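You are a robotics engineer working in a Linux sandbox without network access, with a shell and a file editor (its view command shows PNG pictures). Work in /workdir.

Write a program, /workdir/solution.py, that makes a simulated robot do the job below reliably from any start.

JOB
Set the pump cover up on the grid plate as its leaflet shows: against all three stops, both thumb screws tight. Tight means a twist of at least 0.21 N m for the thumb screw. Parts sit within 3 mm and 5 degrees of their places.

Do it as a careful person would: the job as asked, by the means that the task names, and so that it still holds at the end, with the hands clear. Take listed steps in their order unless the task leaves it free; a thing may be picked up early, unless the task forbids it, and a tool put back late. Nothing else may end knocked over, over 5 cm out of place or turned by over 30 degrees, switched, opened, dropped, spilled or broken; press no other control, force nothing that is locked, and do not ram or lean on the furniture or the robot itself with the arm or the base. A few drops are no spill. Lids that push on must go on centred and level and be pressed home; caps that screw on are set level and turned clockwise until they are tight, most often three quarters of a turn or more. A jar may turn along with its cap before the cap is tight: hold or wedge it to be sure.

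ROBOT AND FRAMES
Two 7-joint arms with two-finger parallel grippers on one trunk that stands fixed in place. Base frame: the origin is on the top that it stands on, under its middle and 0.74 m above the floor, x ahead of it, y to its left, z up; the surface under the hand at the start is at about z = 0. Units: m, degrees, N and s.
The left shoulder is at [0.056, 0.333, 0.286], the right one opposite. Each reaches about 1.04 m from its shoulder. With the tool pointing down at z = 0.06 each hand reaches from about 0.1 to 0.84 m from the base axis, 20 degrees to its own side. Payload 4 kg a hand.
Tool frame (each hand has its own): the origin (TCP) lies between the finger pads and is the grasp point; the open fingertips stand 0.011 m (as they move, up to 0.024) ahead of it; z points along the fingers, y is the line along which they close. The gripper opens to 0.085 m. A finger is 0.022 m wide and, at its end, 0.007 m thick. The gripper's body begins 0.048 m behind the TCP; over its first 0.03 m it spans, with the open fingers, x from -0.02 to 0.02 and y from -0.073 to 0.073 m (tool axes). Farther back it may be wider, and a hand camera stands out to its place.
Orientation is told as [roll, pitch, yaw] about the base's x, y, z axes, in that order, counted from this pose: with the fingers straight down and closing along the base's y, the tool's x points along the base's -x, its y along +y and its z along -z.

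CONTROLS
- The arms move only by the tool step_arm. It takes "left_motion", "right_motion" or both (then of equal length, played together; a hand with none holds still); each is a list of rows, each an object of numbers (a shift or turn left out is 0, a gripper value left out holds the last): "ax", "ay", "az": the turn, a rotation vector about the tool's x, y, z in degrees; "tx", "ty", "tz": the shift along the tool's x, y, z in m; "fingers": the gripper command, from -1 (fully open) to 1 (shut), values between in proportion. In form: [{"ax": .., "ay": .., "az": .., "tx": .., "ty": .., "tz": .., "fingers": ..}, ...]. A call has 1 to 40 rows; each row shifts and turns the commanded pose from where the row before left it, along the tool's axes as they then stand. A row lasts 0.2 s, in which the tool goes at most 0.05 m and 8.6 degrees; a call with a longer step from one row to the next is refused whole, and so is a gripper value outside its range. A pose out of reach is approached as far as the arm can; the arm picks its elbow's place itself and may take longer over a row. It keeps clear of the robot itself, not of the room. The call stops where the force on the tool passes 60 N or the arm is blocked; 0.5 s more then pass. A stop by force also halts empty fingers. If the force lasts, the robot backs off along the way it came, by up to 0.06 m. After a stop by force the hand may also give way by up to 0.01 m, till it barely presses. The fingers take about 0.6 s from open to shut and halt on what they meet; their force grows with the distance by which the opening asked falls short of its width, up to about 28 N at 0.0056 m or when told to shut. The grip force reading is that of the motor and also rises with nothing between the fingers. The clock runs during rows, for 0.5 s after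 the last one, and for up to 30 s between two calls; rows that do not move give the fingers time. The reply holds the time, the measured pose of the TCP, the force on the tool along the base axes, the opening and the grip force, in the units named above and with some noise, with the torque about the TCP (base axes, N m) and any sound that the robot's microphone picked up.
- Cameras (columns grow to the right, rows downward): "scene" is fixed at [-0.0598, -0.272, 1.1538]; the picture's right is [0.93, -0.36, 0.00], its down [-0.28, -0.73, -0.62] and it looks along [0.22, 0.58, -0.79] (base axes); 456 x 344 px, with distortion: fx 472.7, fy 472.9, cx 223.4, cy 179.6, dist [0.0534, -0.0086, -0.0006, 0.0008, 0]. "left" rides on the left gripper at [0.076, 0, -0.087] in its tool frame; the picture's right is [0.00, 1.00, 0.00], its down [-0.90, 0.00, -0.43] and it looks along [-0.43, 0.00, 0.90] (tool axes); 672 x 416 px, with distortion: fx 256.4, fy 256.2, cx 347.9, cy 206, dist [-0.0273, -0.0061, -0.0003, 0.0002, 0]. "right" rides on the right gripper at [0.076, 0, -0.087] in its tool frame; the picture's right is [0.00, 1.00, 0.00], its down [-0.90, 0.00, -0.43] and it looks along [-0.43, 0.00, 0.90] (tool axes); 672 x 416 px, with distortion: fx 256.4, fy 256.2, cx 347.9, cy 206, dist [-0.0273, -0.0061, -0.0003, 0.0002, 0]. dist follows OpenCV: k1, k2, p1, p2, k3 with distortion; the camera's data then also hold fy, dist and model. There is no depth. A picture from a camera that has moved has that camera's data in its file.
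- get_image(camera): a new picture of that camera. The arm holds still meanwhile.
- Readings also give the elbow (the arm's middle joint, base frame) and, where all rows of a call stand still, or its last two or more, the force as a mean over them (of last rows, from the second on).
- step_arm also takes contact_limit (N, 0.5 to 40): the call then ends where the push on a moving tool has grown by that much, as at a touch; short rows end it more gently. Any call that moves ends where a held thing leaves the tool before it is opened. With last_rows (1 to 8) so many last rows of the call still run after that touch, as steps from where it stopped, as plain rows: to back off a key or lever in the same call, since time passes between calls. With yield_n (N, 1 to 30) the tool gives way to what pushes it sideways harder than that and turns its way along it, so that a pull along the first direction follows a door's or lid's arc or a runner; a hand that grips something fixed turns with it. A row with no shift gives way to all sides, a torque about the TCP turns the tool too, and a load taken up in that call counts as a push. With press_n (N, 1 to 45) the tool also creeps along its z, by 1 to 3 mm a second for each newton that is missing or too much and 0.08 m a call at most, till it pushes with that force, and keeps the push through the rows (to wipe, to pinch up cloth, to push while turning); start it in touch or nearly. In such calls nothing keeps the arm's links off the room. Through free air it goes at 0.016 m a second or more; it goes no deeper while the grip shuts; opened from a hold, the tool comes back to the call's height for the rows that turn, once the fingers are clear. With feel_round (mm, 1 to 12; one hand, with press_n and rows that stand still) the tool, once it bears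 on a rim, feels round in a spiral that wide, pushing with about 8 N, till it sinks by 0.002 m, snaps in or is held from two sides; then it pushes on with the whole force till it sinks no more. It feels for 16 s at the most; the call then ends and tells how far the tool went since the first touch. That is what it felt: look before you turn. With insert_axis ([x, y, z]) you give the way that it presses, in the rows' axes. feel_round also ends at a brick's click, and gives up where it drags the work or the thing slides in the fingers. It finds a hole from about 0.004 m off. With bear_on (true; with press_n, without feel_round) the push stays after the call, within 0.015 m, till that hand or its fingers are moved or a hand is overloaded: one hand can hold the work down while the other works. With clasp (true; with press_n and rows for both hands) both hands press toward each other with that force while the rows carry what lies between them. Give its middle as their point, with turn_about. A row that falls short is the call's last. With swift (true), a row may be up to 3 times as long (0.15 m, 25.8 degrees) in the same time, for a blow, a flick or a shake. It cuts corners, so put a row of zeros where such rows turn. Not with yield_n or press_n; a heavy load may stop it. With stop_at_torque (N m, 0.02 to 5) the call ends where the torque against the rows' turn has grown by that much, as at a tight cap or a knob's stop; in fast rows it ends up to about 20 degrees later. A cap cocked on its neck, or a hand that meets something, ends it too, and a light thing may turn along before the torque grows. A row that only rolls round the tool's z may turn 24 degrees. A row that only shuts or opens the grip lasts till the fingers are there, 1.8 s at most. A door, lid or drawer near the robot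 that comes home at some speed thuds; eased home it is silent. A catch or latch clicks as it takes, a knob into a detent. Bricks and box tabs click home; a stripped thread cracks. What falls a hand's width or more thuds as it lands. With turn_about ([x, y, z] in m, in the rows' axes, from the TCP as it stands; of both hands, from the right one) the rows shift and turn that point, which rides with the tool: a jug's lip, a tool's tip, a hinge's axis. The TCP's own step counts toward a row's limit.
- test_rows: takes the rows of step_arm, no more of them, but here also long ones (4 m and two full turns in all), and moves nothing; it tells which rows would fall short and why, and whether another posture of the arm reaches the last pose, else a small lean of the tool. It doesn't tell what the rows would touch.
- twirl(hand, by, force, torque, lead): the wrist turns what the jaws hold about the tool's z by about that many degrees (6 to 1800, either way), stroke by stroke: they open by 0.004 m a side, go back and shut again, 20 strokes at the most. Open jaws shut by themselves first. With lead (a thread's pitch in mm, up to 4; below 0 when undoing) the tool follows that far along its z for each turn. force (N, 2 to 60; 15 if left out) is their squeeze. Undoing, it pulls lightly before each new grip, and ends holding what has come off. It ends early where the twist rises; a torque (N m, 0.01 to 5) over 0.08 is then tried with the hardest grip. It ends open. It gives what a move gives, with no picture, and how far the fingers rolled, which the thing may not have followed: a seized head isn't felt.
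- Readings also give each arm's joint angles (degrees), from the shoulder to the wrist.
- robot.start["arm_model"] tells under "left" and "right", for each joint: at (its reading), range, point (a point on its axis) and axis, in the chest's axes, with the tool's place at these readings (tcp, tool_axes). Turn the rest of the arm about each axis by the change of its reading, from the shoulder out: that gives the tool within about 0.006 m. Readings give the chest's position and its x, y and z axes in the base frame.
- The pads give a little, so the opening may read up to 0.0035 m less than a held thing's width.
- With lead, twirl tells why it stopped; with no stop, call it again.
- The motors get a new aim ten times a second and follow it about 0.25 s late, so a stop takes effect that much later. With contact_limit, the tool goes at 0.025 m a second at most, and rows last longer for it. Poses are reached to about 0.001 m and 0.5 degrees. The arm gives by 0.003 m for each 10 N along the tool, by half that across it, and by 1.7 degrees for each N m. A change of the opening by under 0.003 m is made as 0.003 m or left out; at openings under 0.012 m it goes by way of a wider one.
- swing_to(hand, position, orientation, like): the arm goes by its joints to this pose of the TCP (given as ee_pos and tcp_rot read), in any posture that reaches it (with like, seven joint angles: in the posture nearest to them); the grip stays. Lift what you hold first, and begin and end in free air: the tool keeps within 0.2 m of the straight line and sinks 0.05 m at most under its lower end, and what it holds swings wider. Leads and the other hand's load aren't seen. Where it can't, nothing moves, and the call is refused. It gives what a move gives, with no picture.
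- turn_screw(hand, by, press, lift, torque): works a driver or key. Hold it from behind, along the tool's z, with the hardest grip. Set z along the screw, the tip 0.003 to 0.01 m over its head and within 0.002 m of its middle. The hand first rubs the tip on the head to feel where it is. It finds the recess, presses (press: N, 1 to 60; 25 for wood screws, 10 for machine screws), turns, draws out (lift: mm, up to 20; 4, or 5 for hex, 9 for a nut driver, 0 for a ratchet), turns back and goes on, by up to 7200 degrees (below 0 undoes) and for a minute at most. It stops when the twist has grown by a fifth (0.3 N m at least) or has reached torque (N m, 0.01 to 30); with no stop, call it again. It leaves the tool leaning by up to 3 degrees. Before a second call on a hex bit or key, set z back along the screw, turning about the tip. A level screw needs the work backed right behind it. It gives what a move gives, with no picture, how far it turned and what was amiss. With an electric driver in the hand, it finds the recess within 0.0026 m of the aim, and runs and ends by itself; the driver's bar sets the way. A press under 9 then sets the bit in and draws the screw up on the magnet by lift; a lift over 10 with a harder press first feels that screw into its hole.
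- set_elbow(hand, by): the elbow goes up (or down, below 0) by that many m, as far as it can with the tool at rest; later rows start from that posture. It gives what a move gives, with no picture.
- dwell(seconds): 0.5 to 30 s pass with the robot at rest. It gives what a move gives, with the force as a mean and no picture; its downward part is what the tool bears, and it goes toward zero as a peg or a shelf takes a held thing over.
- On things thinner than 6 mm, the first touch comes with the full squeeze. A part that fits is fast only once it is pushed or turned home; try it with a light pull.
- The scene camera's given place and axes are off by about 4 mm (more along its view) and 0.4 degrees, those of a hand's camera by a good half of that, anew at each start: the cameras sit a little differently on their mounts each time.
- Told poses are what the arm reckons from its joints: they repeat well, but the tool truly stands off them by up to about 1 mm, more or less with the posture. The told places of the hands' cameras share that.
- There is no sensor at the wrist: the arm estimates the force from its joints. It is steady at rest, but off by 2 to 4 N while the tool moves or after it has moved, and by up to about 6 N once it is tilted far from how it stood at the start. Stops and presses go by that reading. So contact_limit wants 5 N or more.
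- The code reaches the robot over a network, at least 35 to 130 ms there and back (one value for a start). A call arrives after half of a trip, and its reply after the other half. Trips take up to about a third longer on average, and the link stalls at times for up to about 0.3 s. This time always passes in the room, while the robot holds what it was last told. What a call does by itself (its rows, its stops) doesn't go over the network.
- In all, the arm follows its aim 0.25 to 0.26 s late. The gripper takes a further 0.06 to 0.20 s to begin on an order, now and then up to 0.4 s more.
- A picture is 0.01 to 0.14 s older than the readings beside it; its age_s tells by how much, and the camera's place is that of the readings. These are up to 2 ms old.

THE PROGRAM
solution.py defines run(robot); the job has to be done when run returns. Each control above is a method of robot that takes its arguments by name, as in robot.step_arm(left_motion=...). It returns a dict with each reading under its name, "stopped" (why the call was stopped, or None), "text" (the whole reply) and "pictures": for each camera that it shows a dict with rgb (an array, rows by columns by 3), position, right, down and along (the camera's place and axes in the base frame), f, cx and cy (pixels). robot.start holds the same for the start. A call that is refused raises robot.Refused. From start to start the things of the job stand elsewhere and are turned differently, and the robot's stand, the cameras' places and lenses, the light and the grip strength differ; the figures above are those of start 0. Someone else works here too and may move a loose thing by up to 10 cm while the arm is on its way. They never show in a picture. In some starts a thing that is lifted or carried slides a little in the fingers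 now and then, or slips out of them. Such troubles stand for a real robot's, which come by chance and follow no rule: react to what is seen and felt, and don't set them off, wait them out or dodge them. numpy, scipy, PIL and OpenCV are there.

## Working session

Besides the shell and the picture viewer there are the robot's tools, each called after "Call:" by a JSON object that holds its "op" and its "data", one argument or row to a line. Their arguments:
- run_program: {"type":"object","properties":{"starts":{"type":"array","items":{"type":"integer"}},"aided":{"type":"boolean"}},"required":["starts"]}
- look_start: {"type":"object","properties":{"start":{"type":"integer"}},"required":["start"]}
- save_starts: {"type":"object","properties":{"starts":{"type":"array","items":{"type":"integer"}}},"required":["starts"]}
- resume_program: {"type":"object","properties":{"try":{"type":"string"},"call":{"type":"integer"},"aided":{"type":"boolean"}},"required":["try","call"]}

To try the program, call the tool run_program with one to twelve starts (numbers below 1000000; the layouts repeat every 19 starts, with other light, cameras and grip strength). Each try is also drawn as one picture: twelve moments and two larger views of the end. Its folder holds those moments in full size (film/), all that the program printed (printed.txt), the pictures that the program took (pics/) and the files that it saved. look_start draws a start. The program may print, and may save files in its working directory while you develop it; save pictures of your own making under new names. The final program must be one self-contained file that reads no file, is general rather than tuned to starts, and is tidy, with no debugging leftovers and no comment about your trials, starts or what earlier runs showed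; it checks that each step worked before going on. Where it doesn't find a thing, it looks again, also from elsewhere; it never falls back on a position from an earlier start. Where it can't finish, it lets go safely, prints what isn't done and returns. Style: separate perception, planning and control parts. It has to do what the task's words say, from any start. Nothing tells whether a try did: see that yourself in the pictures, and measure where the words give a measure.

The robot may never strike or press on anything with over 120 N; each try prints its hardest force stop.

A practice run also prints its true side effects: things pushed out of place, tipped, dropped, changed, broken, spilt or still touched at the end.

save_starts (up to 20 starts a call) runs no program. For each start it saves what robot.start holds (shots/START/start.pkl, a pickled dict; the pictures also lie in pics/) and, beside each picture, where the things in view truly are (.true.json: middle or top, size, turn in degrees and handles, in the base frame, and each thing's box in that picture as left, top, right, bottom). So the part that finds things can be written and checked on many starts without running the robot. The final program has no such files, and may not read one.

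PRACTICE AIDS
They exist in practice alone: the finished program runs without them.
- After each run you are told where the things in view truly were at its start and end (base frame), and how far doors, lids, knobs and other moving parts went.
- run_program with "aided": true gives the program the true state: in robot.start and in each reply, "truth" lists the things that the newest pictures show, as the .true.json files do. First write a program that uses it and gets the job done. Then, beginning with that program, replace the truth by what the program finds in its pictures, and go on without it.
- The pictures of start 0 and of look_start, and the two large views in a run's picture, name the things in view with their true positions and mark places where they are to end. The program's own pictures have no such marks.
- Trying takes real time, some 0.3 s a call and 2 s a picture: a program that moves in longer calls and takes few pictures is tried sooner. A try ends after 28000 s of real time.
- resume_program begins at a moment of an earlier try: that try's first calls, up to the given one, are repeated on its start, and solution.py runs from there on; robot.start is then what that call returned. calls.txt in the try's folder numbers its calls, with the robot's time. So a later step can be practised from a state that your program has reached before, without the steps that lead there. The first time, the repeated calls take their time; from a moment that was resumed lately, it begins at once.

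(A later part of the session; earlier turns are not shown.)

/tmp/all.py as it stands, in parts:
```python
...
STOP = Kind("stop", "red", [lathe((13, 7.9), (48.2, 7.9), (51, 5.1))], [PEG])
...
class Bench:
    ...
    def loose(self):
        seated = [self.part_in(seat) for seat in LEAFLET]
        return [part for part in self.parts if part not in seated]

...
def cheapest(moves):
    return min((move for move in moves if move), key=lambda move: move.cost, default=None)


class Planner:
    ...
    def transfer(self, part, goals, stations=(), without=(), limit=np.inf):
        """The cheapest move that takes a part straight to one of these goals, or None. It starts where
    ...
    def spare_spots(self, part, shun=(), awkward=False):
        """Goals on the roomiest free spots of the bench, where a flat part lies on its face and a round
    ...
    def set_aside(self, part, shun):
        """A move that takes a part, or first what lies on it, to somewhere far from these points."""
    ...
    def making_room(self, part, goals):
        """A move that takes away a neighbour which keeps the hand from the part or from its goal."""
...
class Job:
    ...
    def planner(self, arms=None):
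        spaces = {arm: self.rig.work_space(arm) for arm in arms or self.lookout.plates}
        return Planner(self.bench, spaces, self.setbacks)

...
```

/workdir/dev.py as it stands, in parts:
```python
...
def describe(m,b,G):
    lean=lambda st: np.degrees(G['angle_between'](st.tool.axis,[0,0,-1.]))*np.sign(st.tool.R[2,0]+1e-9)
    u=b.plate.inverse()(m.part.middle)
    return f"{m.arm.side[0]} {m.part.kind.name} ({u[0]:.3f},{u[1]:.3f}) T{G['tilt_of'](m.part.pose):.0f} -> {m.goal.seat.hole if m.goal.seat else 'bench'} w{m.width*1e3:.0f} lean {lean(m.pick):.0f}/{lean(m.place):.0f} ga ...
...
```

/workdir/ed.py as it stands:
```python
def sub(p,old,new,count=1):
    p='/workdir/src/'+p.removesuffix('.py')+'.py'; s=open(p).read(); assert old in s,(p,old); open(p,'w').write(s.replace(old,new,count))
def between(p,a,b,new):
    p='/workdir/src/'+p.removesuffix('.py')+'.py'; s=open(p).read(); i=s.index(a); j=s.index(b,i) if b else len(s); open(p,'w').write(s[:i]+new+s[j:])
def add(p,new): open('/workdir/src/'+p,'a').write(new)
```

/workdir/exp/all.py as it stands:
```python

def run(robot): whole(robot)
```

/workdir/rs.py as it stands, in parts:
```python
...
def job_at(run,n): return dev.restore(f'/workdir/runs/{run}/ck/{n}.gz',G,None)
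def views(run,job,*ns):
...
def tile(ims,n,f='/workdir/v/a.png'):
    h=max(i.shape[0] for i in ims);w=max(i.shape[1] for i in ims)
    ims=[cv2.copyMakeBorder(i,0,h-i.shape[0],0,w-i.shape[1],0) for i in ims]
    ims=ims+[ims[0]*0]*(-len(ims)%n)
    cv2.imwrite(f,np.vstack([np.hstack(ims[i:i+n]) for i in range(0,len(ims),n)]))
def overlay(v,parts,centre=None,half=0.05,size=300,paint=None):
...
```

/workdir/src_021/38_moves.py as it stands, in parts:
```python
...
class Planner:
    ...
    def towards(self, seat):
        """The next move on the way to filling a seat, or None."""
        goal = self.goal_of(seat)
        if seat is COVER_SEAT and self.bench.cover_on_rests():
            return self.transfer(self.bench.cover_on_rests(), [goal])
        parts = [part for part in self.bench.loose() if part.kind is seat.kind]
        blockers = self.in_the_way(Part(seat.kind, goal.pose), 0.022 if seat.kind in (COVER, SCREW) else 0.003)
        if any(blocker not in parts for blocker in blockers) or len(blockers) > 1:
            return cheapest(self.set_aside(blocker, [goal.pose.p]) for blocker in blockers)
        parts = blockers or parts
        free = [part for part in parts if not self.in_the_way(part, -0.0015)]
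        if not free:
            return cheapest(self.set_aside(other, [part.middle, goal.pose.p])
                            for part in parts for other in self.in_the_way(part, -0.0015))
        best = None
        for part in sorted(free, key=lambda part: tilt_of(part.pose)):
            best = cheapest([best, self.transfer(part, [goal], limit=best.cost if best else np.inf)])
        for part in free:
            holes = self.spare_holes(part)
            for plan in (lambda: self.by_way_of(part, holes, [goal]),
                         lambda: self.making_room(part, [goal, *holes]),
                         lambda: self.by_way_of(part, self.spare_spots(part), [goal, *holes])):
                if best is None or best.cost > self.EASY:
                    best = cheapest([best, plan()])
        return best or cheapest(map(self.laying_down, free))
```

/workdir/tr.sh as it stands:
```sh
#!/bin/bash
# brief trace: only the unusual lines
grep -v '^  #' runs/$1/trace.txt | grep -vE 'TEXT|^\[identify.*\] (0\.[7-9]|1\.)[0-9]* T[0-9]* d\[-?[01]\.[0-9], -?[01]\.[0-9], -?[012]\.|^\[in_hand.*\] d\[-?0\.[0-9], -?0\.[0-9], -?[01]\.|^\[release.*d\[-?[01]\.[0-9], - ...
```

View /workdir/v/b.png

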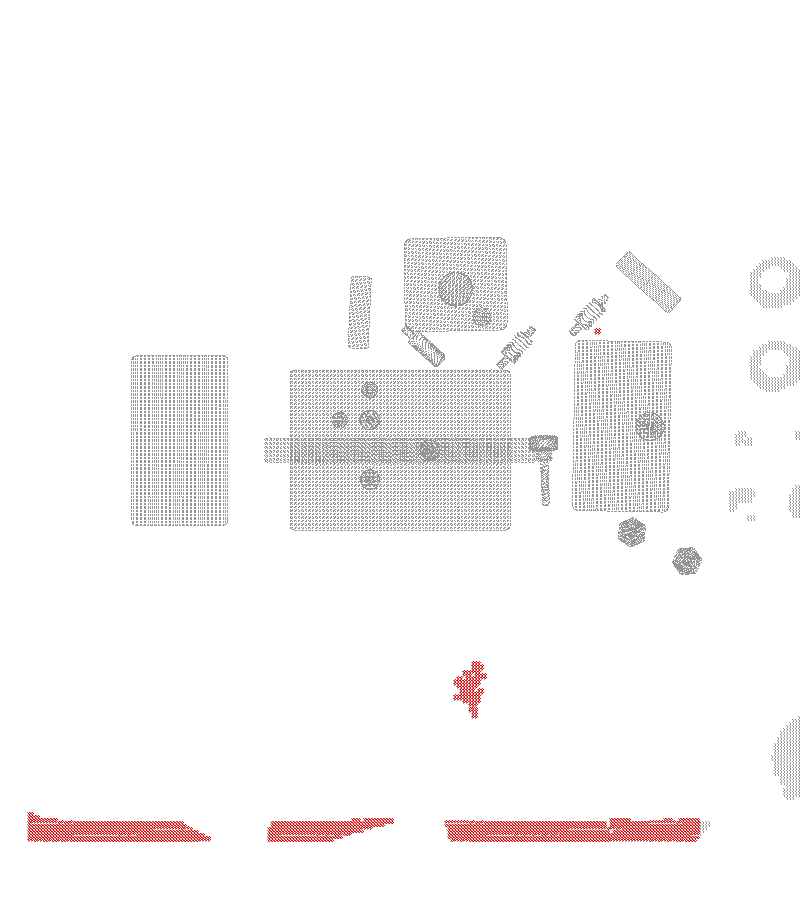

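```bash
cd /workdir; cat > t33.py <<'EOF'
from rs import *
job=job_at('021_start44',276); b=job.bench; P=job.planner()
part=[p for p in b.loose() if p.kind is STOP][0]
near=sorted((o for o in b.loose() if o is not part),key=lambda o:np.linalg.norm(o.middle-part.middle))[:3]
spots=P.spare_spots(part)
for crowd in [[o] for o in near]+[near]:
    m=P.transfer(part,spots,without=crowd); print([o.kind.name for o in crowd], m and dev.describe(m,b,G))
m=P.set_aside(near[0],[part.middle]); print(m and dev.describe(m,b,G))
EOF
OMP_NUM_THREADS=1 python t33.py
```

```text
['cover'] l stop (0.027,0.100) T90 -> bench w16 lean 0/0 gap 6.0/8.0 cost 2.7
['strap'] None
['heel post'] None
['cover', 'strap', 'heel post'] l stop (0.027,0.100) T90 -> bench w16 lean 0/0 gap 6.0/8.0 cost 2.7
l cover (0.056,0.164) T0 -> bench w34 lean 0/0 gap 8.0/8.0 cost 1.6
```

```bash
cd /workdir; cat > /tmp/e1.py <<'EOF'
from ed import *
sub('38_moves','''        return best or cheapest(map(self.laying_down, free))''','''        return (best or cheapest(map(self.laying_down, free))
                or cheapest(self.making_room(part, self.spare_spots(part)) for part in free))''')
EOF
PYTHONPATH=. python /tmp/e1.py; ./tr.sh 021_start45 150 | grep -v "^\[search_near\|identify 0.0s"
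```

```text
[take_stock 31.0s] 20 views,2 holders; rest [-320,-37,7]; rest [-311,-198,7]; rest [-88,-183,7]; stop [-159,143,17]; stop [-302,63,17]; stop [-208,-150,17];  post [211,118,11];  post [303,-53,11]; cover [-29,163,-8]; strap [153,165,-10]; strap [-297,182,-10]; screw [143,30,-1] T99; screw [248,10,48]; tower [209,-94,45]; tower [125,-75,44] T0 missing []
47 > l rest (-0.320,-0.037) T0 -> (-1,1) w20 lean -15/-15 gap 8.0/8.0 cost 2.5
69 > l rest (-0.311,-0.198) T0 -> (-1,-1) w20 lean -15/-15 gap 8.0/8.0 cost 3.1
91 > l rest (-0.088,-0.183) T0 -> (1,0) w20 lean -30/-30 gap 8.0/8.0 cost 3.1
[identify 0.3s] 0.56 T0 d[-0.9,-1.7,-1.2] r[0.0,-0.0,9.2]
115 > l stop (-0.159,0.143) T0 -> (-2,1) w16 lean 0/0 gap 8.0/8.0 cost 1.4
137 > l stop (-0.208,-0.150) T0 -> (-1,2) w16 lean 0/0 gap 8.0/8.0 cost 2.4
158 > l stop (-0.302,0.063) T0 -> (1,2) w16 lean -0/0 gap 8.0/8.0 cost 2.3
180 > l heel post (0.211,0.118) T0 -> (-3,0) w18 lean 0/0 gap 8.0/8.0 cost 2.2
202 > r heel post (0.303,-0.053) T0 -> (3,0) w18 lean 0/0 gap 7.0/8.0 cost 2.0
[inspect 1.6s] stop[-0.3,0.5,-0.2]0.4 stop[0.1,0.2,-0.1]0.2 stop[0.2,-0.0,0.1]0.2 post[0.0,-0.1,0.3]1.4 post[-0.4,0.1,0.7]0.4
237 > l cover (-0.029,0.163) T0 -> (0,0) w34 lean 0/0 gap 8.0/8.0 cost 2.1
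265 > l strap (0.153,0.165) T0 -> (-2,0) w20 lean -0/0 gap 8.0/4.5 cost 3.1
PRINT Setback: the fingers do not hold the strap.
285 > l strap (0.099,0.184) T0 -> (-2,0) w20 lean 0/0 gap 8.0/4.5 cost 3.2
307 > l strap (-0.297,0.182) T0 -> (2,0) w20 lean -0/0 gap 8.0/7.5 cost 4.1
[in_hand 0.1s] d[-0.1,0.0,2.6] r[0.0,-0.0,0.0] like 0.96 agree 0.86
[still_there 0.1s] cover d[-0.2,-0.0,-0.0] r[-0.1,0.5,0.2] like 0.60 agree 0.69
[identify 0.9s] 0.63 T0 d[-0.1,0.0,-0.2] r[-0.0,0.0,0.2]
[inspect 3.3s] stop[-0.8,0.3,0.0]0.9 stop[-0.0,0.6,0.0]1.0 stop[-0.1,0.5,-0.1]0.2 post[-0.6,-0.2,-0.2]1.3 post[-0.0,0.1,-0.1]0.2 cover[-1.0,0.8,-0.1]0
338 > l thumb screw (0.248,0.010) T0 -> (-2,0) w28 lean -0/0 gap 8.0/8.0 cost 1.9
[identify 0.9s] 0.66 T0 d[0.1,-0.0,-0.2] r[0.1,-0.5,-0.0]
[inspect 3.3s] stop[-0.8,0.1,-0.2]0.5 stop[-0.0,0.4,-0.1]1.5 stop[-0.1,0.3,-0.2]0.3 post[-0.2,-0.2,-0.7]0.9 post[-0.0,0.1,-0.1]0.2 cover[-0.9,0.8,-0.2
369 > l thumb screw (0.143,0.030) T99 -> (2,0) w28 lean -39/60 gap 3.0/8.0 cost 5.7
[in_hand 0.0s] NONE
PRINT Setback: the thumb screw is not in the fingers as it should be.
[inspect 4.9s] stop[-0.7,0.6,0.1]0.6 stop[-0.0,0.7,0.2]1.0 stop[-0.1,0.5,-0.2]0.4 post[-0.2,-0.2,-0.7]0.9 post[-0.0,0.1,-0.1]0.2 cover[-1.1,0.9,0.1]0.
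401 > l thumb screw (0.142,0.029) T100 -> (2,0) w28 lean 40/-60 gap 2.5/8.0 cost 6.4
[sighted 2.4s] l thumb screw (0.142,0.030) T103 -> (2,0) w28 lean 43/-60 gap 2.5/8.0 cost 6.6
[still_there 0.0s] thumb screw d[0.8,0.2,-0.6] r[-0.1,-0.1,-0.0] like 0.78 agree 0.26
[still_there 0.0s] thumb screw d[4.3,-4.2,-3.4] r[0.4,0.1,0.3] like 0.70 agree 0.50
[identify 0.7s] 0.67 T0 d[3.6,-4.8,-6.3] r[-0.0,-0.0,-70.6]
[still_there 0.1s] cover d[-0.3,1.6,-0.0] r[0.2,-0.2,-1.6] like 0.59 agree 0.61
[identify 0.8s] 0.58 T0 d[-0.3,1.6,-0.0] r[0.1,-0.2,-1.6]
[inspect 4.9s] stop[-1.0,0.4,0.2]0.0 stop[-0.1,1.0,0.6]1.8 stop[-0.3,0.5,0.5]0.8 post[-0.2,-0.2,-0.7]0.9 post[-0.0,0.1,-0.1]0.2 cover[-2.5,0.5,0.1]1.5
440 > r thumb screw (0.064,0.006) T0 -> (2,0) w28 lean -0/0 gap 8.0/8.0 cost 2.7
[identify 0.5s] 0.78 T0 d[-2.2,0.7,-4.4] r[-0.4,0.4,-136.6]
[in_hand 0.0s] d[1.1,-0.0,0.2] r[0.0,-0.1,-0.0] like 0.89 agree 0.76
[release 0.1s] ended d[-1.8,-2.5,-0.3] r[-0.0,0.1,0.0]
[still_there 0.1s] thumb screw d[0.6,-0.5,-3.9] r[0.1,-0.2,0.5] like 0.67 agree 0.47
[identify 0.7s] 0.77 T0 d[-2.2,2.2,-9.6] r[-0.1,-0.1,-120.5]
[inspect 3.4s] stop[-1.6,0.9,0.5]0.1 stop[-0.1,1.1,0.4]1.8 stop[-0.2,0.5,0.2]0.5 post[-0.2,-0.2,-0.7]0.9 post[-0.4,-0.1,-0.4]0.3 cover[-2.4,0.4,0.1]1.
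475 > r thumb screw (0.060,-0.004) T0 -> (2,-2) w28 lean -0/0 gap 8.0/8.0 cost 2.1
PRINT Setback: the fingers do not hold the thumb screw.
[inspect 4.0s] stop[-1.6,0.7,0.2]0.1 stop[0.0,0.9,0.3]2.1 stop[0.1,0.4,0.2]0.4 post[-0.2,-0.2,-0.7]0.9 post[-0.4,-0.1,-0.4]0.3 cover[-2.4,0.4,-0.0]1.6
498 > l thumb screw (0.060,-0.003) T60 -> bench w28 lean 0/-20 gap 8.0/8.0 cost 3.1
[still_there 0.0s] thumb screw NONE
PRINT Setback: a thumb screw did not stay where it was put.
535 > r strap (0.064,-0.004) T0 -> (2,0) w20 lean -0/0 gap 8.0/8.0 cost 2.7
[inspect 2.7s] stop[-1.6,0.5,-0.0]0.6 stop[-0.0,0.9,0.5]1.7 stop[0.2,0.3,0.3]0.8 post[-0.2,-0.2,-0.7]0.9 post[-0.4,-0.1,-0.4]0.3 cover[-2.3,0.4,0.1]1.
567 > l thumb screw (-0.203,-0.178) T80 -> (2,0) w28 lean 20/-60 gap 8.0/8.0 cost 3.9
[in_hand 0.1s] d[2.0,0.0,1.2] r[0.0,0.0,-0.0] like 0.88 agree 0.80
[inspect 4.9s] stop[-1.3,0.5,0.2]1.8 stop[0.1,0.9,0.1]1.9 stop[0.0,0.4,0.0]0.8 post[-0.2,-0.2,-0.7]0.9 post[-0.4,-0.1,-0.4]0.3 cover[-2.3,0.5,-0.1]1.5
597 > l cover (-0.002,0.004) T0 -> (0,0) w34 lean -0/0 gap 7.0/8.0 cost 3.6
[identify 0.4s] 0.59 T0 d[-0.4,0.1,-0.2] r[0.1,-0.2,0.0]
[in_hand 0.1s] d[1.6,0.1,0.0] r[0.1,-0.1,-0.0] like 0.25 agree 0.51
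[identify 1.7s] 0.67 T0 d[-0.2,-0.1,0.0] r[-0.3,-0.1,0.3]
[inspect 6.9s] stop[-0.9,0.3,0.2]2.4 stop[0.1,0.7,0.2]2.5 stop[0.0,0.4,-0.0]0.6 post[-0.2,-0.2,-0.7]0.9 post[-0.4,0.0,-0.2]0.4 cover[-1.4,0.6,0.1]0.4 
[identify 0.7s] 0.74 T0 d[-0.1,-0.2,-5.0] r[0.0,-0.0,-142.7]
[inspect 3.7s] stop[-1.8,-0.0,-0.1]2.6 stop[-0.1,0.4,0.3]1.3 stop[-0.1,0.2,0.3]0.9 post[-0.2,-0.2,-0.7]0.9 post[-0.5,0.2,-1.0]0.4 cover[-1.8,0.7,-0.2]
[inspect 3.0s] stop[-1.8,0.2,0.0]2.5 stop[-0.4,0.4,-0.4]1.0 stop[-0.4,1.4,0.3]2.4 post[-0.2,-0.2,-0.7]0.9 post[-0.5,0.2,-1.0]0.4 cover[-0.7,0.8,-0.4]0
943 > l tower (0.209,-0.094) T0 -> (-3,2) w26 lean -0/0 gap 8.0/8.0 cost 2.6
[still_there 0.0s] tower d[0.4,-0.0,-0.1] r[-0.1,0.1,-0.1] like 0.83 agree 0.41
966 > r tower (0.125,-0.075) T0 -> (3,2) w26 lean 0/0 gap 8.0/8.0 cost 1.7
[inspect 4.7s] stop[-1.7,0.3,0.2]2.4 stop[-0.4,0.3,0.1]1.2 stop[-0.4,1.2,0.6]2.9 post[-0.2,-0.2,-0.7]0.9 post[-0.5,0.2,-1.0]0.4 cover[-0.7,0.8,-0.3]0.
PRINT The pump cover is set up.
```

```bash
cd /workdir; awk '/^== CK 369/{f=1} /^== CK 440/{exit} f{print}' runs/021_start45/trace.txt | cut -c1-190; cat /tmp/sc.py
```

```text
== CK 369 thumb screw at hole (2, 0)
[towards 0.7s] l thumb screw (0.143,0.030) T99 -> (2, 0) w28 lean -39/60 gap 3.0/8.0 cost 5.7
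  #370 swing l t711     -> [348.1, 215.7, 154.0] [0.7, -18.6, 105.0] F[-1.0, 1.0, 0.0] o84.8
  #371 img left
  #372 swing l t714     -> [361.5, 216.2, 130.1] [-1.8, -28.6, 158.2] F[-0.0, 1.0, 0.0] o84.8
  #373 img left
  #374 step_ l t716 1 [0.0, 0.0, 0.0] [0.2]  -> [361.4, 216.2, 129.9] [-1.8, -28.7, 158.2] F[-1.0, 2.0, -0.0] o34.0
  #375 step_ l t716 1 [-5.3, -0.5, -10.9]   -> [361.2, 216.3, 142.3] [-1.8, -28.6, 158.2] F[0.0, 1.0, -0.0] o34.0
  #376 swing l t719     -> [326.1, 168.2, 140.0] [0.0, -39.1, 73.6] F[-2.0, 0.0, 0.0] o34.0
  #377 step_ l t720 2 [29.2, -0.0, 35.8]   -> [325.5, 169.1, 93.6] [0.0, -39.2, 73.8] F[-1.0, 0.0, 2.0] o34.0
  #378 img left
[identify 0.7s] 1.15 T99 d[-0.6, 0.5, 0.0] r[1.8, 7.1, 0.5]
[sighted 2.2s] l thumb screw (0.142,0.029) T99 -> (2, 0) w28 lean -39/60 gap 2.5/8.0 cost 5.7
  #379 step_ l t723 1 [0.0, 0.0, 0.0] [0.22]  -> [325.6, 168.9, 93.5] [0.0, -39.0, 73.8] F[-1.0, -0.0, 1.0] o34.0
  #380 step_ l t724 1 [-0.7, 1.4, 0.2]   -> [324.4, 169.5, 93.4] [0.0, -39.0, 73.2] F[-2.0, -1.0, 1.0] o34.0
  #381 step_ l t730 28 [0.0, 0.0, 80.0]  {'contact_limit': 7.0} -> [339.3, 218.1, 32.1] [0.0, -39.1, 73.2] F[-2.0, -1.0, 2.0] o34.0
  #382 step_ l t731 1 [0.0, 0.0, 0.0] [1.0]  -> [339.3, 218.0, 32.2] [0.0, -39.1, 73.2] F[-2.0, -0.0, 2.0] o27.3
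  #383 img left
[in_hand 0.0s] NONE
  #384 step_ l t732 1 [0.0, 0.0, 0.0] [0.22]  -> [339.2, 218.0, 32.1] [0.0, -39.1, 73.2] F[-2.0, -0.0, 2.0] o32.8
  #385 step_ l t734 6 [0.0, 0.0, -80.0]   -> [324.6, 169.5, 93.9] [0.0, -39.1, 73.2] F[-1.0, -0.0, -0.0] o32.8
PRINT Setback: the thumb screw is not in the fingers as it should be.
  #386 step_ l t735 1 [0.0, 0.0, 0.0] [-1.0]  -> [324.5, 169.5, 94.1] [0.0, -39.1, 73.2] F[-1.0, -1.0, 0.0] o85.3
  #387 step_ l t737 2 [-22.2, -0.1, -27.8]   -> [324.1, 169.4, 129.5] [-0.1, -39.0, 73.3] F[-2.0, 0.0, 1.0] o85.3
  #388 swing l t739     -> [321.9, 325.3, 177.6] [-4.9, -31.9, 115.2] F[-1.0, 1.0, -1.0] o85.3
  #389 img left
  #390 swing l t742     -> [327.2, 404.9, 155.5] [18.2, -12.1, 135.0] F[0.0, 2.0, 0.0] o85.3
  #391 img left
  #392 swing l t745     -> [314.8, 481.5, 176.1] [37.1, 8.1, 155.6] F[1.0, 0.0, -1.0] o85.3
  #393 img left
  #394 swing l t747     -> [291.3, 422.7, 192.2] [0.4, 11.2, 113.2] F[-1.0, 1.0, 0.0] o85.3
  #395 img left
[search_near 0.8s] tower [209, -94, 45] T0; tower [125, -75, 44] T0 missing ['thumb screw']
[identify 0.6s] 0.83 T0 d[0.3, 0.6, 0.1] r[0.3, 0.2, -46.3]
[identify 0.9s] 0.72 T0 d[0.1, 0.2, 0.3] r[0.1, -0.3, -0.0]
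[search_near 0.1s] tower [209, -94, 45] T0; tower [125, -75, 44] T0 missing ['thumb screw']
[inspect 4.9s] rest[0.4,0.3,-0.3]0.7 rest[-0.3,0.2,-0.4]0.3 rest[-0.4,0.4,-0.5]0.9 stop[-0.7,0.6,0.1]0.6 stop[-0.0,0.7,0.2]1.0 stop[-0.1,0.5,-0.2]0.4 post[-0.2,-0.2,-0.7]0.9 post[-0.0,0.1,-0
  #396 swing l t753     -> [351.2, 296.9, 136.5] [8.1, 20.8, 94.7] F[0.0, 1.0, -1.0] o85.3
  #397 img left
  #398 swing l t756     -> [400.2, 219.4, 153.2] [22.6, -1.2, 65.1] F[-1.0, 1.0, -1.0] o85.3
  #399 img left
  #400 swing l t758     -> [375.9, 133.0, 158.7] [33.3, -18.9, 35.3] F[-2.0, 1.0, 0.0] o85.3
  #401 img left
[search_near 0.7s] tower [209, -94, 45] T0; tower [125, -75, 44] T0; screw [142, 29, -1] T100 missing []
== CK 401 thumb screw at hole (2, 0)
[towards 0.8s] l thumb screw (0.142,0.029) T100 -> (2, 0) w28 lean 40/-60 gap 2.5/8.0 cost 6.4
  #402 swing l t770     -> [370.0, 198.0, 145.3] [-10.7, 0.1, -83.9] F[1.0, 0.0, -0.0] o85.3
  #403 img left
  #404 swing l t773     -> [396.4, 140.7, 160.9] [-30.7, 9.7, -119.6] F[-1.0, 1.0, -0.0] o85.3
  #405 img left
  #406 step_ l t775 1 [0.0, 0.0, 0.0] [0.22]  -> [396.3, 140.6, 160.8] [-30.7, 9.7, -119.6] F[-1.0, 1.0, -0.0] o33.2
  #407 swing l t777     -> [324.5, 230.0, 147.3] [-17.3, 39.0, -104.9] F[-2.0, -0.0, 1.0] o33.2
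  #408 swing l t779     -> [323.9, 168.4, 139.9] [-0.2, 39.9, -106.8] F[-1.0, 1.0, 0.0] o33.2
  #409 step_ l t780 2 [-28.6, 0.0, 34.4]   -> [324.4, 169.1, 94.8] [-0.3, 40.0, -106.7] F[-1.0, -0.0, 2.0] o33.2
  #410 img left
[identify 0.7s] 1.18 T103 d[0.5, -0.2, 0.3] r[5.0, 3.5, 0.9]
[sighted 2.4s] l thumb screw (0.142,0.030) T103 -> (2, 0) w28 lean 43/-60 gap 2.5/8.0 cost 6.6
  #411 step_ l t782 1 [0.0, 0.0, 0.0] [0.22]  -> [324.2, 169.0, 94.8] [-0.3, 39.8, -106.8] F[-2.0, -0.0, 2.0] o33.2
  #412 step_ l t783 1 [-6.5, 0.4, -0.3]   -> [323.0, 163.2, 91.0] [0.4, 43.5, -106.8] F[-1.0, -0.0, 1.0] o33.2
  #413 step_ l t789 27 [0.0, -0.0, 80.0]  {'contact_limit': 7.0} -> [338.6, 215.8, 33.6] [0.3, 43.5, -106.8] F[-1.0, -1.0, -0.0] o33.2
  #414 step_ l t790 1 [0.0, 0.0, 0.0] [1.0]  -> [338.7, 215.6, 33.8] [0.4, 43.5, -106.3] F[-1.0, -1.0, 2.0] o27.3
  #415 img left
[in_hand 0.0s] d[0.4, 0.2, 0.1] r[-0.0, 0.1, 0.2] like 0.70 agree 0.55
  #416 step_ l t793 9 [20.6, -0.0, -21.8]  {'contact_limit': 16.0} -> [339.6, 215.9, 63.6] [0.3, 43.4, -106.3] F[-3.0, -0.0, -1.0] o27.3
  #417 step_ l t794 3 [59.7, 0.7, -63.2]   -> [339.5, 215.9, 150.5] [0.3, 43.4, -106.4] F[-2.0, 0.0, -0.0] o27.3
  #417 swing_to REFUSED it found no way there; nothing moved
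  #418 swing l t799     -> [336.3, 262.4, 164.1] [-51.5, -0.2, -172.4] F[-2.0, -0.0, -0.0] o27.3
  #419 swing l t804     -> [323.9, 292.4, 179.5] [-0.4, -60.3, 120.8] F[-1.0, 1.0, -1.0] o27.3
  #420 step_ l t805 2 [28.9, 0.1, 16.7]   -> [323.3, 292.9, 146.9] [-0.6, -60.1, 120.9] F[-3.0, 1.0, -1.0] o27.3
  #421 img left
[in_hand 0.1s] d[-0.4, -0.0, 0.6] r[-0.0, -0.0, 0.0] like 0.50 agree 0.54
  #422 step_ l t806 1 [10.8, 0.0, 5.4]   -> [323.4, 291.9, 134.0] [-0.5, -60.2, 120.9] F[-2.0, -0.0, -1.0] o27.3
  #423 step_ l t809 34 [44.2, 0.2, 25.5]  {'contact_limit': 7.0} -> [323.9, 291.4, 124.1] [-0.7, -60.4, 121.1] F[-2.0, 1.0, 1.0] o27.3 STOP stopped in row 11 (left hand): the force on the to
  #424 step_ l t826 5 [0.0, 0.0, 0.0]  {'press_n': 10.0, 'insert_axis': [0.87, 0.01, 0.49], 'feel_round': 4} -> [328.5, 291.0, 120.1] [0.1, -60.7, 121.3] F[-2.0, 1.0, 6.0] o27.5
     TEXT  |  left joints allow a turn about the tool's z of: [200.0, -290.0] the left tool went since the first touch: [0.0044, -0.0007, -0.0039] chest position: [0.0002, -0.0, 0.2858] ches
  #425 step_ l t828 16 [31.9, -0.0, 17.9]  {'contact_limit': 7.0} -> [328.5, 290.8, 118.7] [0.3, -60.3, 121.1] F[-2.0, 1.0, -1.0] o27.5 STOP stopped in row 3 (left hand): the force on the to
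  #426 step_ l t845 5 [0.0, 0.0, 0.0]  {'press_n': 10.0, 'insert_axis': [0.87, -0.0, 0.5], 'feel_round': 4} -> [325.6, 291.9, 108.7] [-0.4, -60.3, 124.0] F[-2.0, -0.0, 5.0] o27.5
     TEXT  |  left joints allow a turn about the tool's z of: [200.0, -280.0] the left tool went since the first touch: [-0.0034, 0.0004, -0.0088] chest position: [0.0002, -0.0, 0.2858] ches
  #427 step_ l t848 13 [21.8, 0.1, 12.5]  {'contact_limit': 7.0} -> [325.8, 291.7, 82.4] [-0.3, -60.2, 124.0] F[-2.0, -1.0, 2.0] o27.3
  #428 step_ l t849 1 [0.0, 0.0, 0.0] [-0.04]  -> [325.7, 291.8, 82.3] [-0.3, -60.2, 124.0] F[-2.0, 1.0, -1.0] o44.3
  #429 step_ l t851 6 [0.0, 0.0, -80.0]   -> [363.4, 234.1, 122.1] [-0.4, -60.0, 124.0] F[-3.0, 2.0, -0.0] o44.3
  #430 img left
[still_there 0.0s] thumb screw d[0.8, 0.2, -0.6] r[-0.1, -0.1, -0.0] like 0.78 agree 0.26
[release 0.1s] ended d[1.9, -0.3, -0.6] r[0.0, 0.1, 3.3]
== CK 430 tower at hole (-3, 2)
  #431 step_ l t853 1 [0.0, 0.0, 0.0] [-1.0]  -> [363.5, 234.3, 121.8] [-0.4, -60.0, 124.0] F[-3.0, 2.0, -0.0] o85.3
  #432 step_ l t854 2 [-29.6, 0.1, -16.3]   -> [363.3, 234.9, 155.3] [-0.4, -59.7, 123.9] F[-2.0, 1.0, -1.0] o85.3
  #433 swing l t857     -> [321.1, 362.8, 142.4] [0.2, -31.7, 140.4] F[-1.0, 0.0, -0.0] o85.3
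  #434 img left
  #435 swing l t859     -> [319.6, 393.8, 201.0] [8.9, -12.9, 179.9] F[-2.0, 0.0, -2.0] o85.3
  #436 img left
  #437 swing l t862     -> [286.7, 419.1, 199.3] [10.0, -27.1, -91.1] F[-0.0, -1.0, -0.0] o85.3
  #438 img left
  #439 swing l t864     -> [344.0, 387.7, 150.5] [-16.4, -31.8, -95.1] F[1.0, 1.0, -0.0] o85.3
  #440 img left
[search_near 0.1s] tower [209, -94, 45] T0; tower [125, -75, 44] T0 missing []
[still_there 0.0s] thumb screw d[4.3, -4.2, -3.4] r[0.4, 0.1, 0.3] like 0.70 agree 0.50
[identify 0.7s] 0.67 T0 d[3.6, -4.8, -6.3] r[-0.0, -0.0, -70.6]
[still_there 0.1s] cover d[-0.3, 1.6, -0.0] r[0.2, -0.2, -1.6] like 0.59 agree 0.61
[identify 0.8s] 0.58 T0 d[-0.3, 1.6, -0.0] r[0.1, -0.2, -1.6]
[identify 0.3s] 0.98 T0 d[-0.1, 0.3, 0.1] r[0.6, 0.2, -13.6]
[search_near 0.1s] tower [209, -94, 45] T0; tower [125, -75, 44] T0; screw [64, 6, 56] T0 missing []
[inspect 4.9s] rest[0.4,0.3,-0.3]0.7 rest[-0.3,0.2,-0.4]0.3 rest[-0.4,0.4,-0.5]0.9 stop[-1.0,0.4,0.2]0.0 stop[-0.1,1.0,0.6]1.8 stop[-0.3,0.5,0.5]0.8 post[-0.2,-0.2,-0.7]0.9 post[-0.0,0.1,-0.
import re,glob,collections,sys
O=collections.defaultdict(list)
for f in sorted(glob.glob(sys.argv[1] if len(sys.argv)>1 else 'runs/01[3-9]_*/trace.txt')):
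    cur=None
    def flush():
        if cur and cur['k']=='thumb screw' and (cur['press'] or cur['out']): print(f.split('/')[1],cur['n'],cur['d'],'open',cur['o'],'press',cur['press'],cur['out'])
        if cur and cur['k']=='thumb screw': O['count'].append(0)
    n=0
    for l in open(f):
        m=re.match(r'  #(\d+)',l)
        if m: n=int(m.group(1))
        m=re.match(r'\[sighted.*?\] [lr] (.*?) (\(.*?) w(\d+) (lean \S+)',l)
        if m: flush(); cur=dict(k=m.group(1),d=m.group(2)+' '+m.group(4),n=n,o=None,press=0,out='',w=int(m.group(3)))
        if l.startswith('== CK'): flush(); cur=None
        if cur:
            m=re.search(r'\[1\.0\]  ->.* o(\S+)',l)
            if m and cur['o'] is None: cur['o']=float(m.group(1)); O[(cur['k'],cur['w'])].append(cur['o'])
            if 'feel_round' in l and l.startswith('  #'): cur['press']+=1
            if l.startswith('PRINT Setback'): cur['out']=l[15:60].strip()
    flush()
for k,v in O.items():
    v.sort(); print(k,len(v),v[:4],v[len(v)//2],v[-5:])
```

```bash
cd /workdir; python /tmp/sc.py 'runs/0[12][0169]_*/trace.txt' | cut -c1-170; grep -h "^\[sighted.*thumb screw" runs/0[12][0169]_*/trace.txt | grep -c "T[6-9][0-9]\|T1[0-9][0-9]"; grep -h "^\[sighted.*thumb screw" runs/0[12][0169]_*/trace.txt | grep "T[6-9][0-9]\|T1[0-9][0-9]" | grep -v bench | cut -d']' -f2 | cut -c1-100
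```

```text
011_start3 414 (0.191,0.011) T0 -> (-2, 0) lean 0/0 open 27.9 press 1 
011_start3 455 (-0.065,0.001) T80 -> (-2, 0) lean 20/-60 open 27.2 press 0 the right arm was stopped: stopped (right han
016_start28 548 (-0.163,-0.158) T80 -> (2, 0) lean 50/-30 open 27.6 press 0 a thumb screw did not stay where it was put.
016_start30 769 (0.157,-0.021) T80 -> bench lean -31/10 open 12.8 press 0 a thumb screw did not stay where it was put.
019_start17 278 (0.085,0.004) T0 -> (3, -2) lean -0/0 open 28.4 press 0 a thumb screw was not lifted.
019_start17 302 (0.085,-0.004) T0 -> (3, -2) lean -0/0 open 28.4 press 1 a thumb screw did not stay where it was put.
019_start17 552 (-0.091,-0.181) T80 -> (2, 0) lean 20/-60 open 27.3 press 1 
019_start29 342 (0.277,-0.036) T80 -> (-2, 0) lean -20/60 open 29.6 press 0 a thumb screw did not stay where it was put.
019_start29 462 (-0.278,0.139) T80 -> (-2, 0) lean 50/-30 open 27.6 press 1 
020_start23 405 (0.142,-0.009) T80 -> (2, 0) lean -20/60 open 27.6 press 0 a thumb screw did not stay where it was put.
020_start26 360 (0.142,0.030) T100 -> (2, 0) lean -40/60 open 27.6 press 0 the thumb screw is not in the fingers as it s
021_start45 378 (0.142,0.029) T99 -> (2, 0) lean -39/60 open 27.3 press 0 the thumb screw is not in the fingers as it s
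021_start45 410 (0.142,0.030) T103 -> (2, 0) lean 43/-60 open 27.3 press 2 
021_start45 482 (0.060,-0.004) T4 -> (2, -2) lean 4/0 open 31.3 press 0 the fingers do not hold the thumb screw.
021_start45 508 (0.060,-0.004) T67 -> bench lean 7/20 open 27.9 press 0 a thumb screw did not stay where it was put.
021_start49 480 (0.157,-0.021) T80 -> bench lean -31/-18 open 12.9 press 0 a thumb screw did not stay where it was put.
021_start50 551 (0.281,-0.034) T0 -> (-2, 0) lean -0/0 open 27.7 press 0 the thumb screw is not in the fingers as it s
021_start56 592 (0.223,0.103) T80 -> (2, 0) lean -20/60 open 27.7 press 0 there is no clear way for the left arm.
021_start56 626 (0.224,0.102) T80 -> (2, 0) lean 50/-30 open 27.4 press 0 a thumb screw did not stay where it was put.
('strap', 20) 68 [0.0, 19.9, 19.9, 19.9] 20.0 [20.1, 20.2, 20.2, 20.2, 20.2]
('thumb screw', 28) 69 [27.2, 27.2, 27.2, 27.2] 27.7 [28.3, 28.4, 28.4, 29.6, 31.3]
count 80 [0, 0, 0, 0] 0 [0, 0, 0, 0, 0]
('rest', 20) 135 [0.0, 0.0, 0.0, 19.4] 19.7 [20.1, 20.1, 20.1, 20.2, 20.2]
('stop', 16) 105 [0.0, 15.5, 15.5, 15.5] 15.9 [16.1, 16.1, 16.1, 16.1, 16.1]
('heel post', 18) 65 [17.5, 17.5, 17.5, 17.5] 17.9 [18.2, 18.2, 18.2, 18.2, 18.2]
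('cover', 34) 34 [33.8, 33.8, 33.8, 33.9] 34.0 [34.1, 34.1, 34.1, 34.1, 34.3]
('strap', 72) 6 [71.9, 71.9, 71.9, 71.9] 71.9 [71.9, 71.9, 71.9, 72.0, 72.1]
('tower', 26) 70 [25.8, 25.8, 25.8, 25.8] 26.0 [26.1, 26.1, 26.5, 26.5, 26.5]
('thumb screw', 12) 7 [12.7, 12.7, 12.8, 12.9] 12.9 [12.8, 12.9, 12.9, 13.2, 13.2]
('tower', 30) 3 [29.9, 30.0, 30.0] 30.0 [29.9, 30.0, 30.0]
('rest', 7) 2 [7.6, 7.9] 7.9 [7.6, 7.9]
('tower', 10) 1 [10.0] 10.0 [10.0]
('thumb screw', 8) 4 [7.4, 7.6, 7.7, 7.8] 7.7 [7.4, 7.6, 7.7, 7.8]
51
 r thumb screw (-0.065,0.001) T80 -> (-2, 0) w28 lean 20/-60 gap 8.0/8.0 cost 4.1
 l thumb screw (0.245,-0.163) T80 -> (-2, 0) w28 lean 20/-60 gap 8.0/8.0 cost 3.6
 l thumb screw (0.133,-0.102) T80 -> (2, 0) w28 lean 20/-60 gap 6.8/8.0 cost 4.6
 r thumb screw (0.133,0.073) T80 -> (-2, 0) w28 lean -24/60 gap 4.5/8.0 cost 6.0
 l thumb screw (0.227,-0.241) T80 -> (2, 0) w28 lean 20/-60 gap 8.0/8.0 cost 3.7
 l thumb screw (-0.237,-0.161) T80 -> (-2, 0) w28 lean 20/-60 gap 8.0/8.0 cost 3.8
 l thumb screw (-0.163,-0.158) T80 -> (2, 0) w28 lean 50/-30 gap 8.0/8.0 cost 3.7
 l thumb screw (0.264,-0.208) T80 -> (2, 0) w28 lean 20/-60 gap 8.0/8.0 cost 4.6
 l thumb screw (0.143,0.016) T98 -> (2, 0) w28 lean -38/60 gap 2.0/8.0 cost 6.9
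 l thumb screw (0.127,-0.182) T80 -> (2, 0) w28 lean 24/-60 gap 8.0/8.0 cost 5.6
 r thumb screw (-0.091,-0.181) T80 -> (2, 0) w28 lean 20/-60 gap 8.0/8.0 cost 3.7
 l thumb screw (0.153,0.003) T80 -> (-2, 0) w28 lean -20/60 gap 7.5/8.0 cost 4.0
 r thumb screw (0.192,-0.162) T80 -> (2, 0) w28 lean -20/60 gap 6.8/8.0 cost 4.2
 r thumb screw (0.277,-0.036) T80 -> (-2, 0) w28 lean -20/60 gap 8.0/8.0 cost 3.7
 r thumb screw (-0.278,0.139) T80 -> (-2, 0) w28 lean 50/-30 gap 8.0/8.0 cost 3.9
 r thumb screw (0.163,-0.034) T80 -> (2, 0) w28 lean -20/60 gap 2.0/8.0 cost 5.9
 r thumb screw (-0.100,-0.263) T80 -> (2, 0) w28 lean 50/-30 gap 8.0/8.0 cost 3.6
 l thumb screw (0.143,-0.048) T80 -> (-2, 0) w28 lean -24/60 gap 2.0/8.0 cost 8.4
 l thumb screw (0.149,-0.160) T80 -> (2, 0) w28 lean 20/-60 gap 8.0/8.0 cost 3.8
 l thumb screw (-0.160,0.142) T80 -> (2, 0) w28 lean 20/-60 gap 8.0/8.0 cost 3.6
 l thumb screw (0.312,0.063) T80 -> (2, 0) w28 lean 20/-60 gap 2.5/8.0 cost 5.4
 l thumb screw (0.142,-0.009) T80 -> (2, 0) w28 lean -20/60 gap 3.5/8.0 cost 5.3
 l thumb screw (-0.157,-0.167) T80 -> (2, 0) w28 lean 20/-60 gap 8.0/8.0 cost 3.6
 l thumb screw (0.142,0.030) T100 -> (2, 0) w28 lean -40/60 gap 2.5/8.0 cost 6.0
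 r thumb screw (0.142,0.031) T98 -> (2, 0) w28 lean 38/-60 gap 2.5/8.0 cost 6.0
 r thumb screw (0.281,0.042) T80 -> (2, 0) w28 lean -24/60 gap 4.5/8.0 cost 5.4
 l thumb screw (0.223,0.103) T80 -> (2, 0) w28 lean 20/-60 gap 8.0/8.0 cost 4.2
 l thumb screw (-0.158,0.140) T80 -> (2, 0) w28 lean 20/-60 gap 8.0/8.0 cost 3.6
 l thumb screw (0.142,0.029) T99 -> (2, 0) w28 lean -39/60 gap 2.5/8.0 cost 5.7
 l thumb screw (0.142,0.030) T103 -> (2, 0) w28 lean 43/-60 gap 2.5/8.0 cost 6.6
 l thumb screw (-0.203,-0.177) T80 -> (2, 0) w28 lean 20/-60 gap 8.0/8.0 cost 3.7
 l thumb screw (-0.243,-0.232) T80 -> (-2, 0) w28 lean 50/-30 gap 8.0/8.0 cost 3.4
 l thumb screw (-0.166,-0.159) T80 -> (2, 0) w28 lean 20/-60 gap 8.0/8.0 cost 3.6
 r thumb screw (0.004,-0.147) T80 -> (2, 0) w28 lean 20/-60 gap 8.0/8.0 cost 4.1
 r thumb screw (0.143,0.014) T98 -> (2, 0) w28 lean -38/60 gap 2.0/8.0 cost 6.1
 l thumb screw (0.223,0.103) T80 -> (2, 0) w28 lean -20/60 gap 8.0/8.0 cost 4.0
 r thumb screw (0.224,0.102) T80 -> (2, 0) w28 lean 50/-30 gap 8.0/8.0 cost 4.1
```

```bash
cd /workdir; grep -n -B14 "hand met something" runs/021_start56/trace.txt | cut -c1-200 | grep -v "img\|swing"; grep -n -B14 "hand met something\|not lifted" runs/021_start50/trace.txt | cut -c1-200 | grep -v "img\|swing"
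```

```text
471-[towards 7.2s] r strap (0.133,0.055) T0 -> (-2, 0) w20 lean -0/0 gap 2.0/4.0 cost 4.3
474-  #378 step_ r t738 1 [0.0, 0.0, 0.0] [0.44]  -> [259.5, 26.8, 156.5] [-31.0, -10.0, 4.7] F[1.0, 2.0, 2.0] o24.5
476-  #380 step_ r t742 2 [0.0, 0.0, 37.0]   -> [292.4, -62.8, 106.8] [-0.1, 0.2, -1.9] F[-1.0, 1.0, 2.0] o24.5
478-[identify 0.5s] 0.83 T0 d[-0.8, 0.4, 0.0] r[0.0, -0.0, 0.2]
479-[sighted 1.6s] r strap (0.132,0.054) T0 -> (-2, 0) w20 lean -0/0 gap 2.0/4.0 cost 4.2
480-  #382 step_ r t744 1 [0.0, 0.0, 0.0] [0.44]  -> [292.5, -63.1, 106.9] [-0.1, 0.1, -1.9] F[-1.0, 1.0, 2.0] o24.5
481-  #383 step_ r t745 1 [0.8, 0.4, -0.0]   -> [291.8, -62.4, 106.7] [-0.1, 0.1, -1.9] F[-0.0, 1.0, 2.0] o24.5
482-  #384 step_ r t750 27 [0.0, 0.0, 80.0]  {'contact_limit': 7.0} -> [292.3, -62.8, 33.7] [-0.1, 0.2, -1.9] F[4.0, 1.0, 2.0] o24.5 STOP stopped in row 26 (right hand): the force on the tool changed 
483-  #385 step_ r t751 1 [0.0, 0.0, 0.0] [0.44]  -> [292.4, -62.6, 33.8] [-0.1, 0.1, -1.9] F[3.0, 1.0, 2.0] o24.5
484-  #386 step_ r t753 6 [-0.0, 0.0, -80.0]   -> [292.4, -62.6, 113.5] [0.1, 0.0, -1.9] F[1.0, 3.0, -0.0] o24.5
485:PRINT Setback: the hand met something on its way to a strap.
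--
505-  #401 step_ r t779 1 [0.0, 0.0, 0.0] [0.41]  -> [211.5, -62.0, 143.7] [9.0, 9.6, -158.0] F[0.0, 3.0, -0.0] o24.8
507-  #403 step_ r t782 2 [0.0, -0.0, 37.0]   -> [293.5, -64.1, 106.1] [0.3, 0.1, 177.2] F[1.0, 1.0, 1.0] o24.8
509-[identify 0.5s] 0.92 T0 d[-1.9, 0.7, -0.0] r[-0.0, -0.0, 1.1]
510-[sighted 1.8s] r strap (0.133,0.054) T0 -> (-2, 0) w20 lean 0/0 gap 2.0/4.0 cost 4.2
511-  #405 step_ r t784 1 [0.0, 0.0, 0.0] [0.44]  -> [293.7, -64.2, 106.8] [0.1, 0.1, 177.2] F[1.0, 0.0, 1.0] o24.8
512-  #406 step_ r t785 1 [-2.0, -1.2, -0.0]   -> [291.4, -63.3, 106.9] [0.1, 0.1, 178.2] F[1.0, 2.0, 0.0] o24.8
513-  #407 step_ r t790 28 [-0.0, 0.0, 80.0]  {'contact_limit': 7.0} -> [291.8, -62.4, 34.1] [0.1, 0.1, 178.2] F[0.0, 3.0, 2.0] o24.8 STOP stopped in row 26 (right hand): the force on the tool changed
514-  #408 step_ r t791 1 [0.0, 0.0, 0.0] [0.44]  -> [291.8, -62.5, 34.1] [0.1, 0.1, 178.2] F[0.0, 3.0, 2.0] o24.8
515-  #409 step_ r t793 6 [0.0, 0.0, -80.0]   -> [291.7, -63.2, 113.9] [0.1, 0.2, 178.2] F[-0.0, 2.0, 1.0] o24.8
516:PRINT Setback: the hand met something on its way to a strap.
--
537-  #424 step_ l t819 1 [0.0, 0.0, 0.0] [0.44]  -> [174.0, -51.1, 136.6] [0.1, 26.4, 173.5] F[-1.0, 0.0, 0.0] o24.5
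538-  #425 step_ l t820 1 [2.1, -0.0, -4.6]   -> [174.1, -50.9, 142.2] [0.1, 26.5, 173.5] F[-1.0, 0.0, -2.0] o24.5
540-  #427 step_ l t822 2 [-9.1, 0.0, 33.9]   -> [267.3, -62.2, 107.7] [0.0, 14.9, 178.3] F[-2.0, -0.0, -0.0] o24.5
542-[identify 0.5s] 0.94 T0 d[0.1, 0.5, -0.0] r[-0.0, 0.0, -0.1]
543-[sighted 1.7s] l strap (0.132,0.055) T0 -> (-2, 0) w20 lean 15/15 gap 2.0/4.5 cost 6.1
544-  #429 step_ l t824 1 [0.0, 0.0, 0.0] [0.44]  -> [267.6, -62.1, 108.2] [0.1, 15.0, 178.4] F[-2.0, -0.0, -0.0] o24.5
545-  #430 step_ l t825 1 [0.1, -0.5, 0.0]   -> [268.1, -61.4, 107.8] [0.1, 15.0, 178.4] F[-2.0, 0.0, -1.0] o24.5
546-  #431 step_ l t831 28 [0.0, -0.0, 80.0]  {'contact_limit': 7.0} -> [287.6, -62.3, 35.1] [0.0, 15.0, 178.4] F[-0.0, -1.0, 0.0] o24.5 STOP stopped in row 27 (left hand): the force on the tool chang
547-  #432 step_ l t832 1 [0.0, 0.0, 0.0] [0.44]  -> [287.6, -62.2, 35.1] [0.1, 15.0, 178.4] F[-1.0, -1.0, 0.0] o24.5
548-  #433 step_ l t834 6 [0.0, 0.0, -80.0]   -> [266.8, -61.7, 111.8] [0.1, 15.0, 178.4] F[-1.0, -1.0, -1.0] o24.5
549:PRINT Setback: the hand met something on its way to a strap.
568-  #445 step_ l t890 2 [20.9, 0.5, 36.2]   -> [433.7, 110.9, 91.1] [-0.9, -30.1, -166.0] F[-1.0, -0.0, -2.0] o77.2
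570-[identify 0.7s] 0.78 T90 d[-0.8, 0.3, -0.4] r[-0.6, -0.2, 0.5]
571-[sighted 2.3s] l strap (0.270,0.067) T90 -> bench w72 lean -30/60 gap 2.0/5.5 cost 10.3
572-  #447 step_ l t892 1 [0.0, 0.0, 0.0] [-0.78]  -> [433.6, 110.9, 91.4] [-0.9, -30.0, -166.0] F[-1.0, -0.0, -2.0] o77.2
573-  #448 step_ l t893 1 [-0.4, -2.0, 0.7]   -> [432.3, 113.0, 91.6] [0.0, -30.0, -165.9] F[-0.0, -1.0, -2.0] o77.2
574-  #449 step_ l t899 27 [0.0, 0.0, 80.0]  {'contact_limit': 7.0} -> [393.7, 102.9, 21.9] [-0.1, -30.0, -165.9] F[-1.0, -2.0, -4.0] o77.2
575-  #450 step_ l t901 1 [0.0, 0.0, 0.0] [1.0]  -> [394.0, 102.9, 22.4] [-0.1, -30.0, -165.9] F[-1.0, -1.0, -3.0] o71.9
577-[in_hand 0.0s] d[-0.7, -0.0, -0.3] r[0.0, 0.1, -0.1] like 0.54 agree 0.57
578-  #452 step_ l t903 9 [-15.0, 0.0, -26.0]  {'contact_limit': 16.0} -> [393.7, 103.0, 50.9] [0.0, -29.9, -165.9] F[-1.0, -2.0, -2.0] o27.1 STOP stopped in row 8 (left hand): the held thing left the
579-  #453 step_ l t905 1 [0.0, 0.0, 0.0] [-0.78]  -> [393.6, 103.0, 50.7] [0.0, -29.9, -165.9] F[-1.0, -2.0, -3.0] o75.9
580-  #454 step_ l t907 6 [-0.0, -0.0, -80.0]   -> [432.7, 113.4, 120.5] [0.1, -29.8, -165.9] F[-1.0, -0.0, -3.0] o75.9
581:PRINT Setback: a strap was not lifted.
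--
597-  #467 step_ r t933 1 [0.0, 0.0, 0.0] [-1.0]  -> [403.1, 117.5, 149.4] [7.0, -17.6, 141.3] F[-1.0, -0.0, -2.0] o85.1
599-  #469 step_ r t936 2 [19.5, -0.0, 33.8]   -> [439.1, 118.6, 91.8] [0.0, -29.9, -172.7] F[-1.0, 0.0, -0.0] o85.1
601-[identify 0.7s] 0.55 T90 d[0.8, -2.0, -0.0] r[0.0, 0.0, -0.4]
602-[sighted 2.4s] r strap (0.261,0.073) T90 -> bench w72 lean -30/60 gap 8.0/5.5 cost 10.5
603-  #471 step_ r t939 1 [0.0, 0.0, 0.0] [-1.0]  -> [439.1, 118.4, 91.4] [0.1, -29.9, -172.7] F[-1.0, 0.0, -1.0] o85.1
604-  #472 step_ r t940 1 [0.4, 2.5, -0.3]   -> [439.8, 115.3, 91.6] [0.0, -29.9, -172.7] F[-2.0, -0.0, -2.0] o85.1
605-  #473 step_ r t946 28 [0.0, -0.0, 80.0]  {'contact_limit': 7.0} -> [401.6, 111.2, 25.5] [0.3, -29.8, -172.7] F[0.0, 0.0, 5.0] o85.1
606-  #474 step_ r t947 1 [0.0, 0.0, 0.0] [-1.0]  -> [401.6, 111.1, 25.4] [0.4, -29.8, -172.7] F[0.0, 0.0, 4.0] o85.1
607-  #475 step_ r t949 6 [-0.0, 0.0, -80.0]   -> [439.6, 115.7, 90.3] [0.1, -29.9, -172.7] F[-2.0, -0.0, -0.0] o85.1
608:PRINT Setback: the hand met something on its way to a strap.
```

```bash
cd /workdir; cat > t34.py <<'EOF'
from rs import *
run=sys.argv[1]; ck=int(sys.argv[2]); job=job_at(run,ck); b=job.bench
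V=views(run,job,*[int(a) for a in sys.argv[4:]])
c=b.plate(np.array(eval(sys.argv[3])))
ps=[p for p in b.parts if np.linalg.norm(p.middle-c)<.1]
tile([overlay(v,ps,centre=c,half=.06,size=480) for v in V],3)
EOF
grep -n "img\|== CK" runs/021_start56/trace.txt | awk -F: '$1>465 && $1<545' | tr '\n' ' '; OMP_NUM_THREADS=1 python t34.py 021_start56 375 "[.13,.07,-.01]" 377 381 400 404 423 428
```

```text
467:  #375 img right 470:== CK 375 strap at hole (-2, 0) 473:  #377 img right 477:  #381 img right 489:  #390 img right 491:  #392 img right 494:  #395 img right 496:  #397 img right 500:== CK 397 strap at hole (-2, 0) 504:  #400 img right 508:  #404 img right 520:  #413 img right 522:  #415 img right 524:  #417 img right 526:  #419 img right 531:== CK 419 strap at hole (-2, 0) 536:  #423 img left 541:  #428 img left 
```

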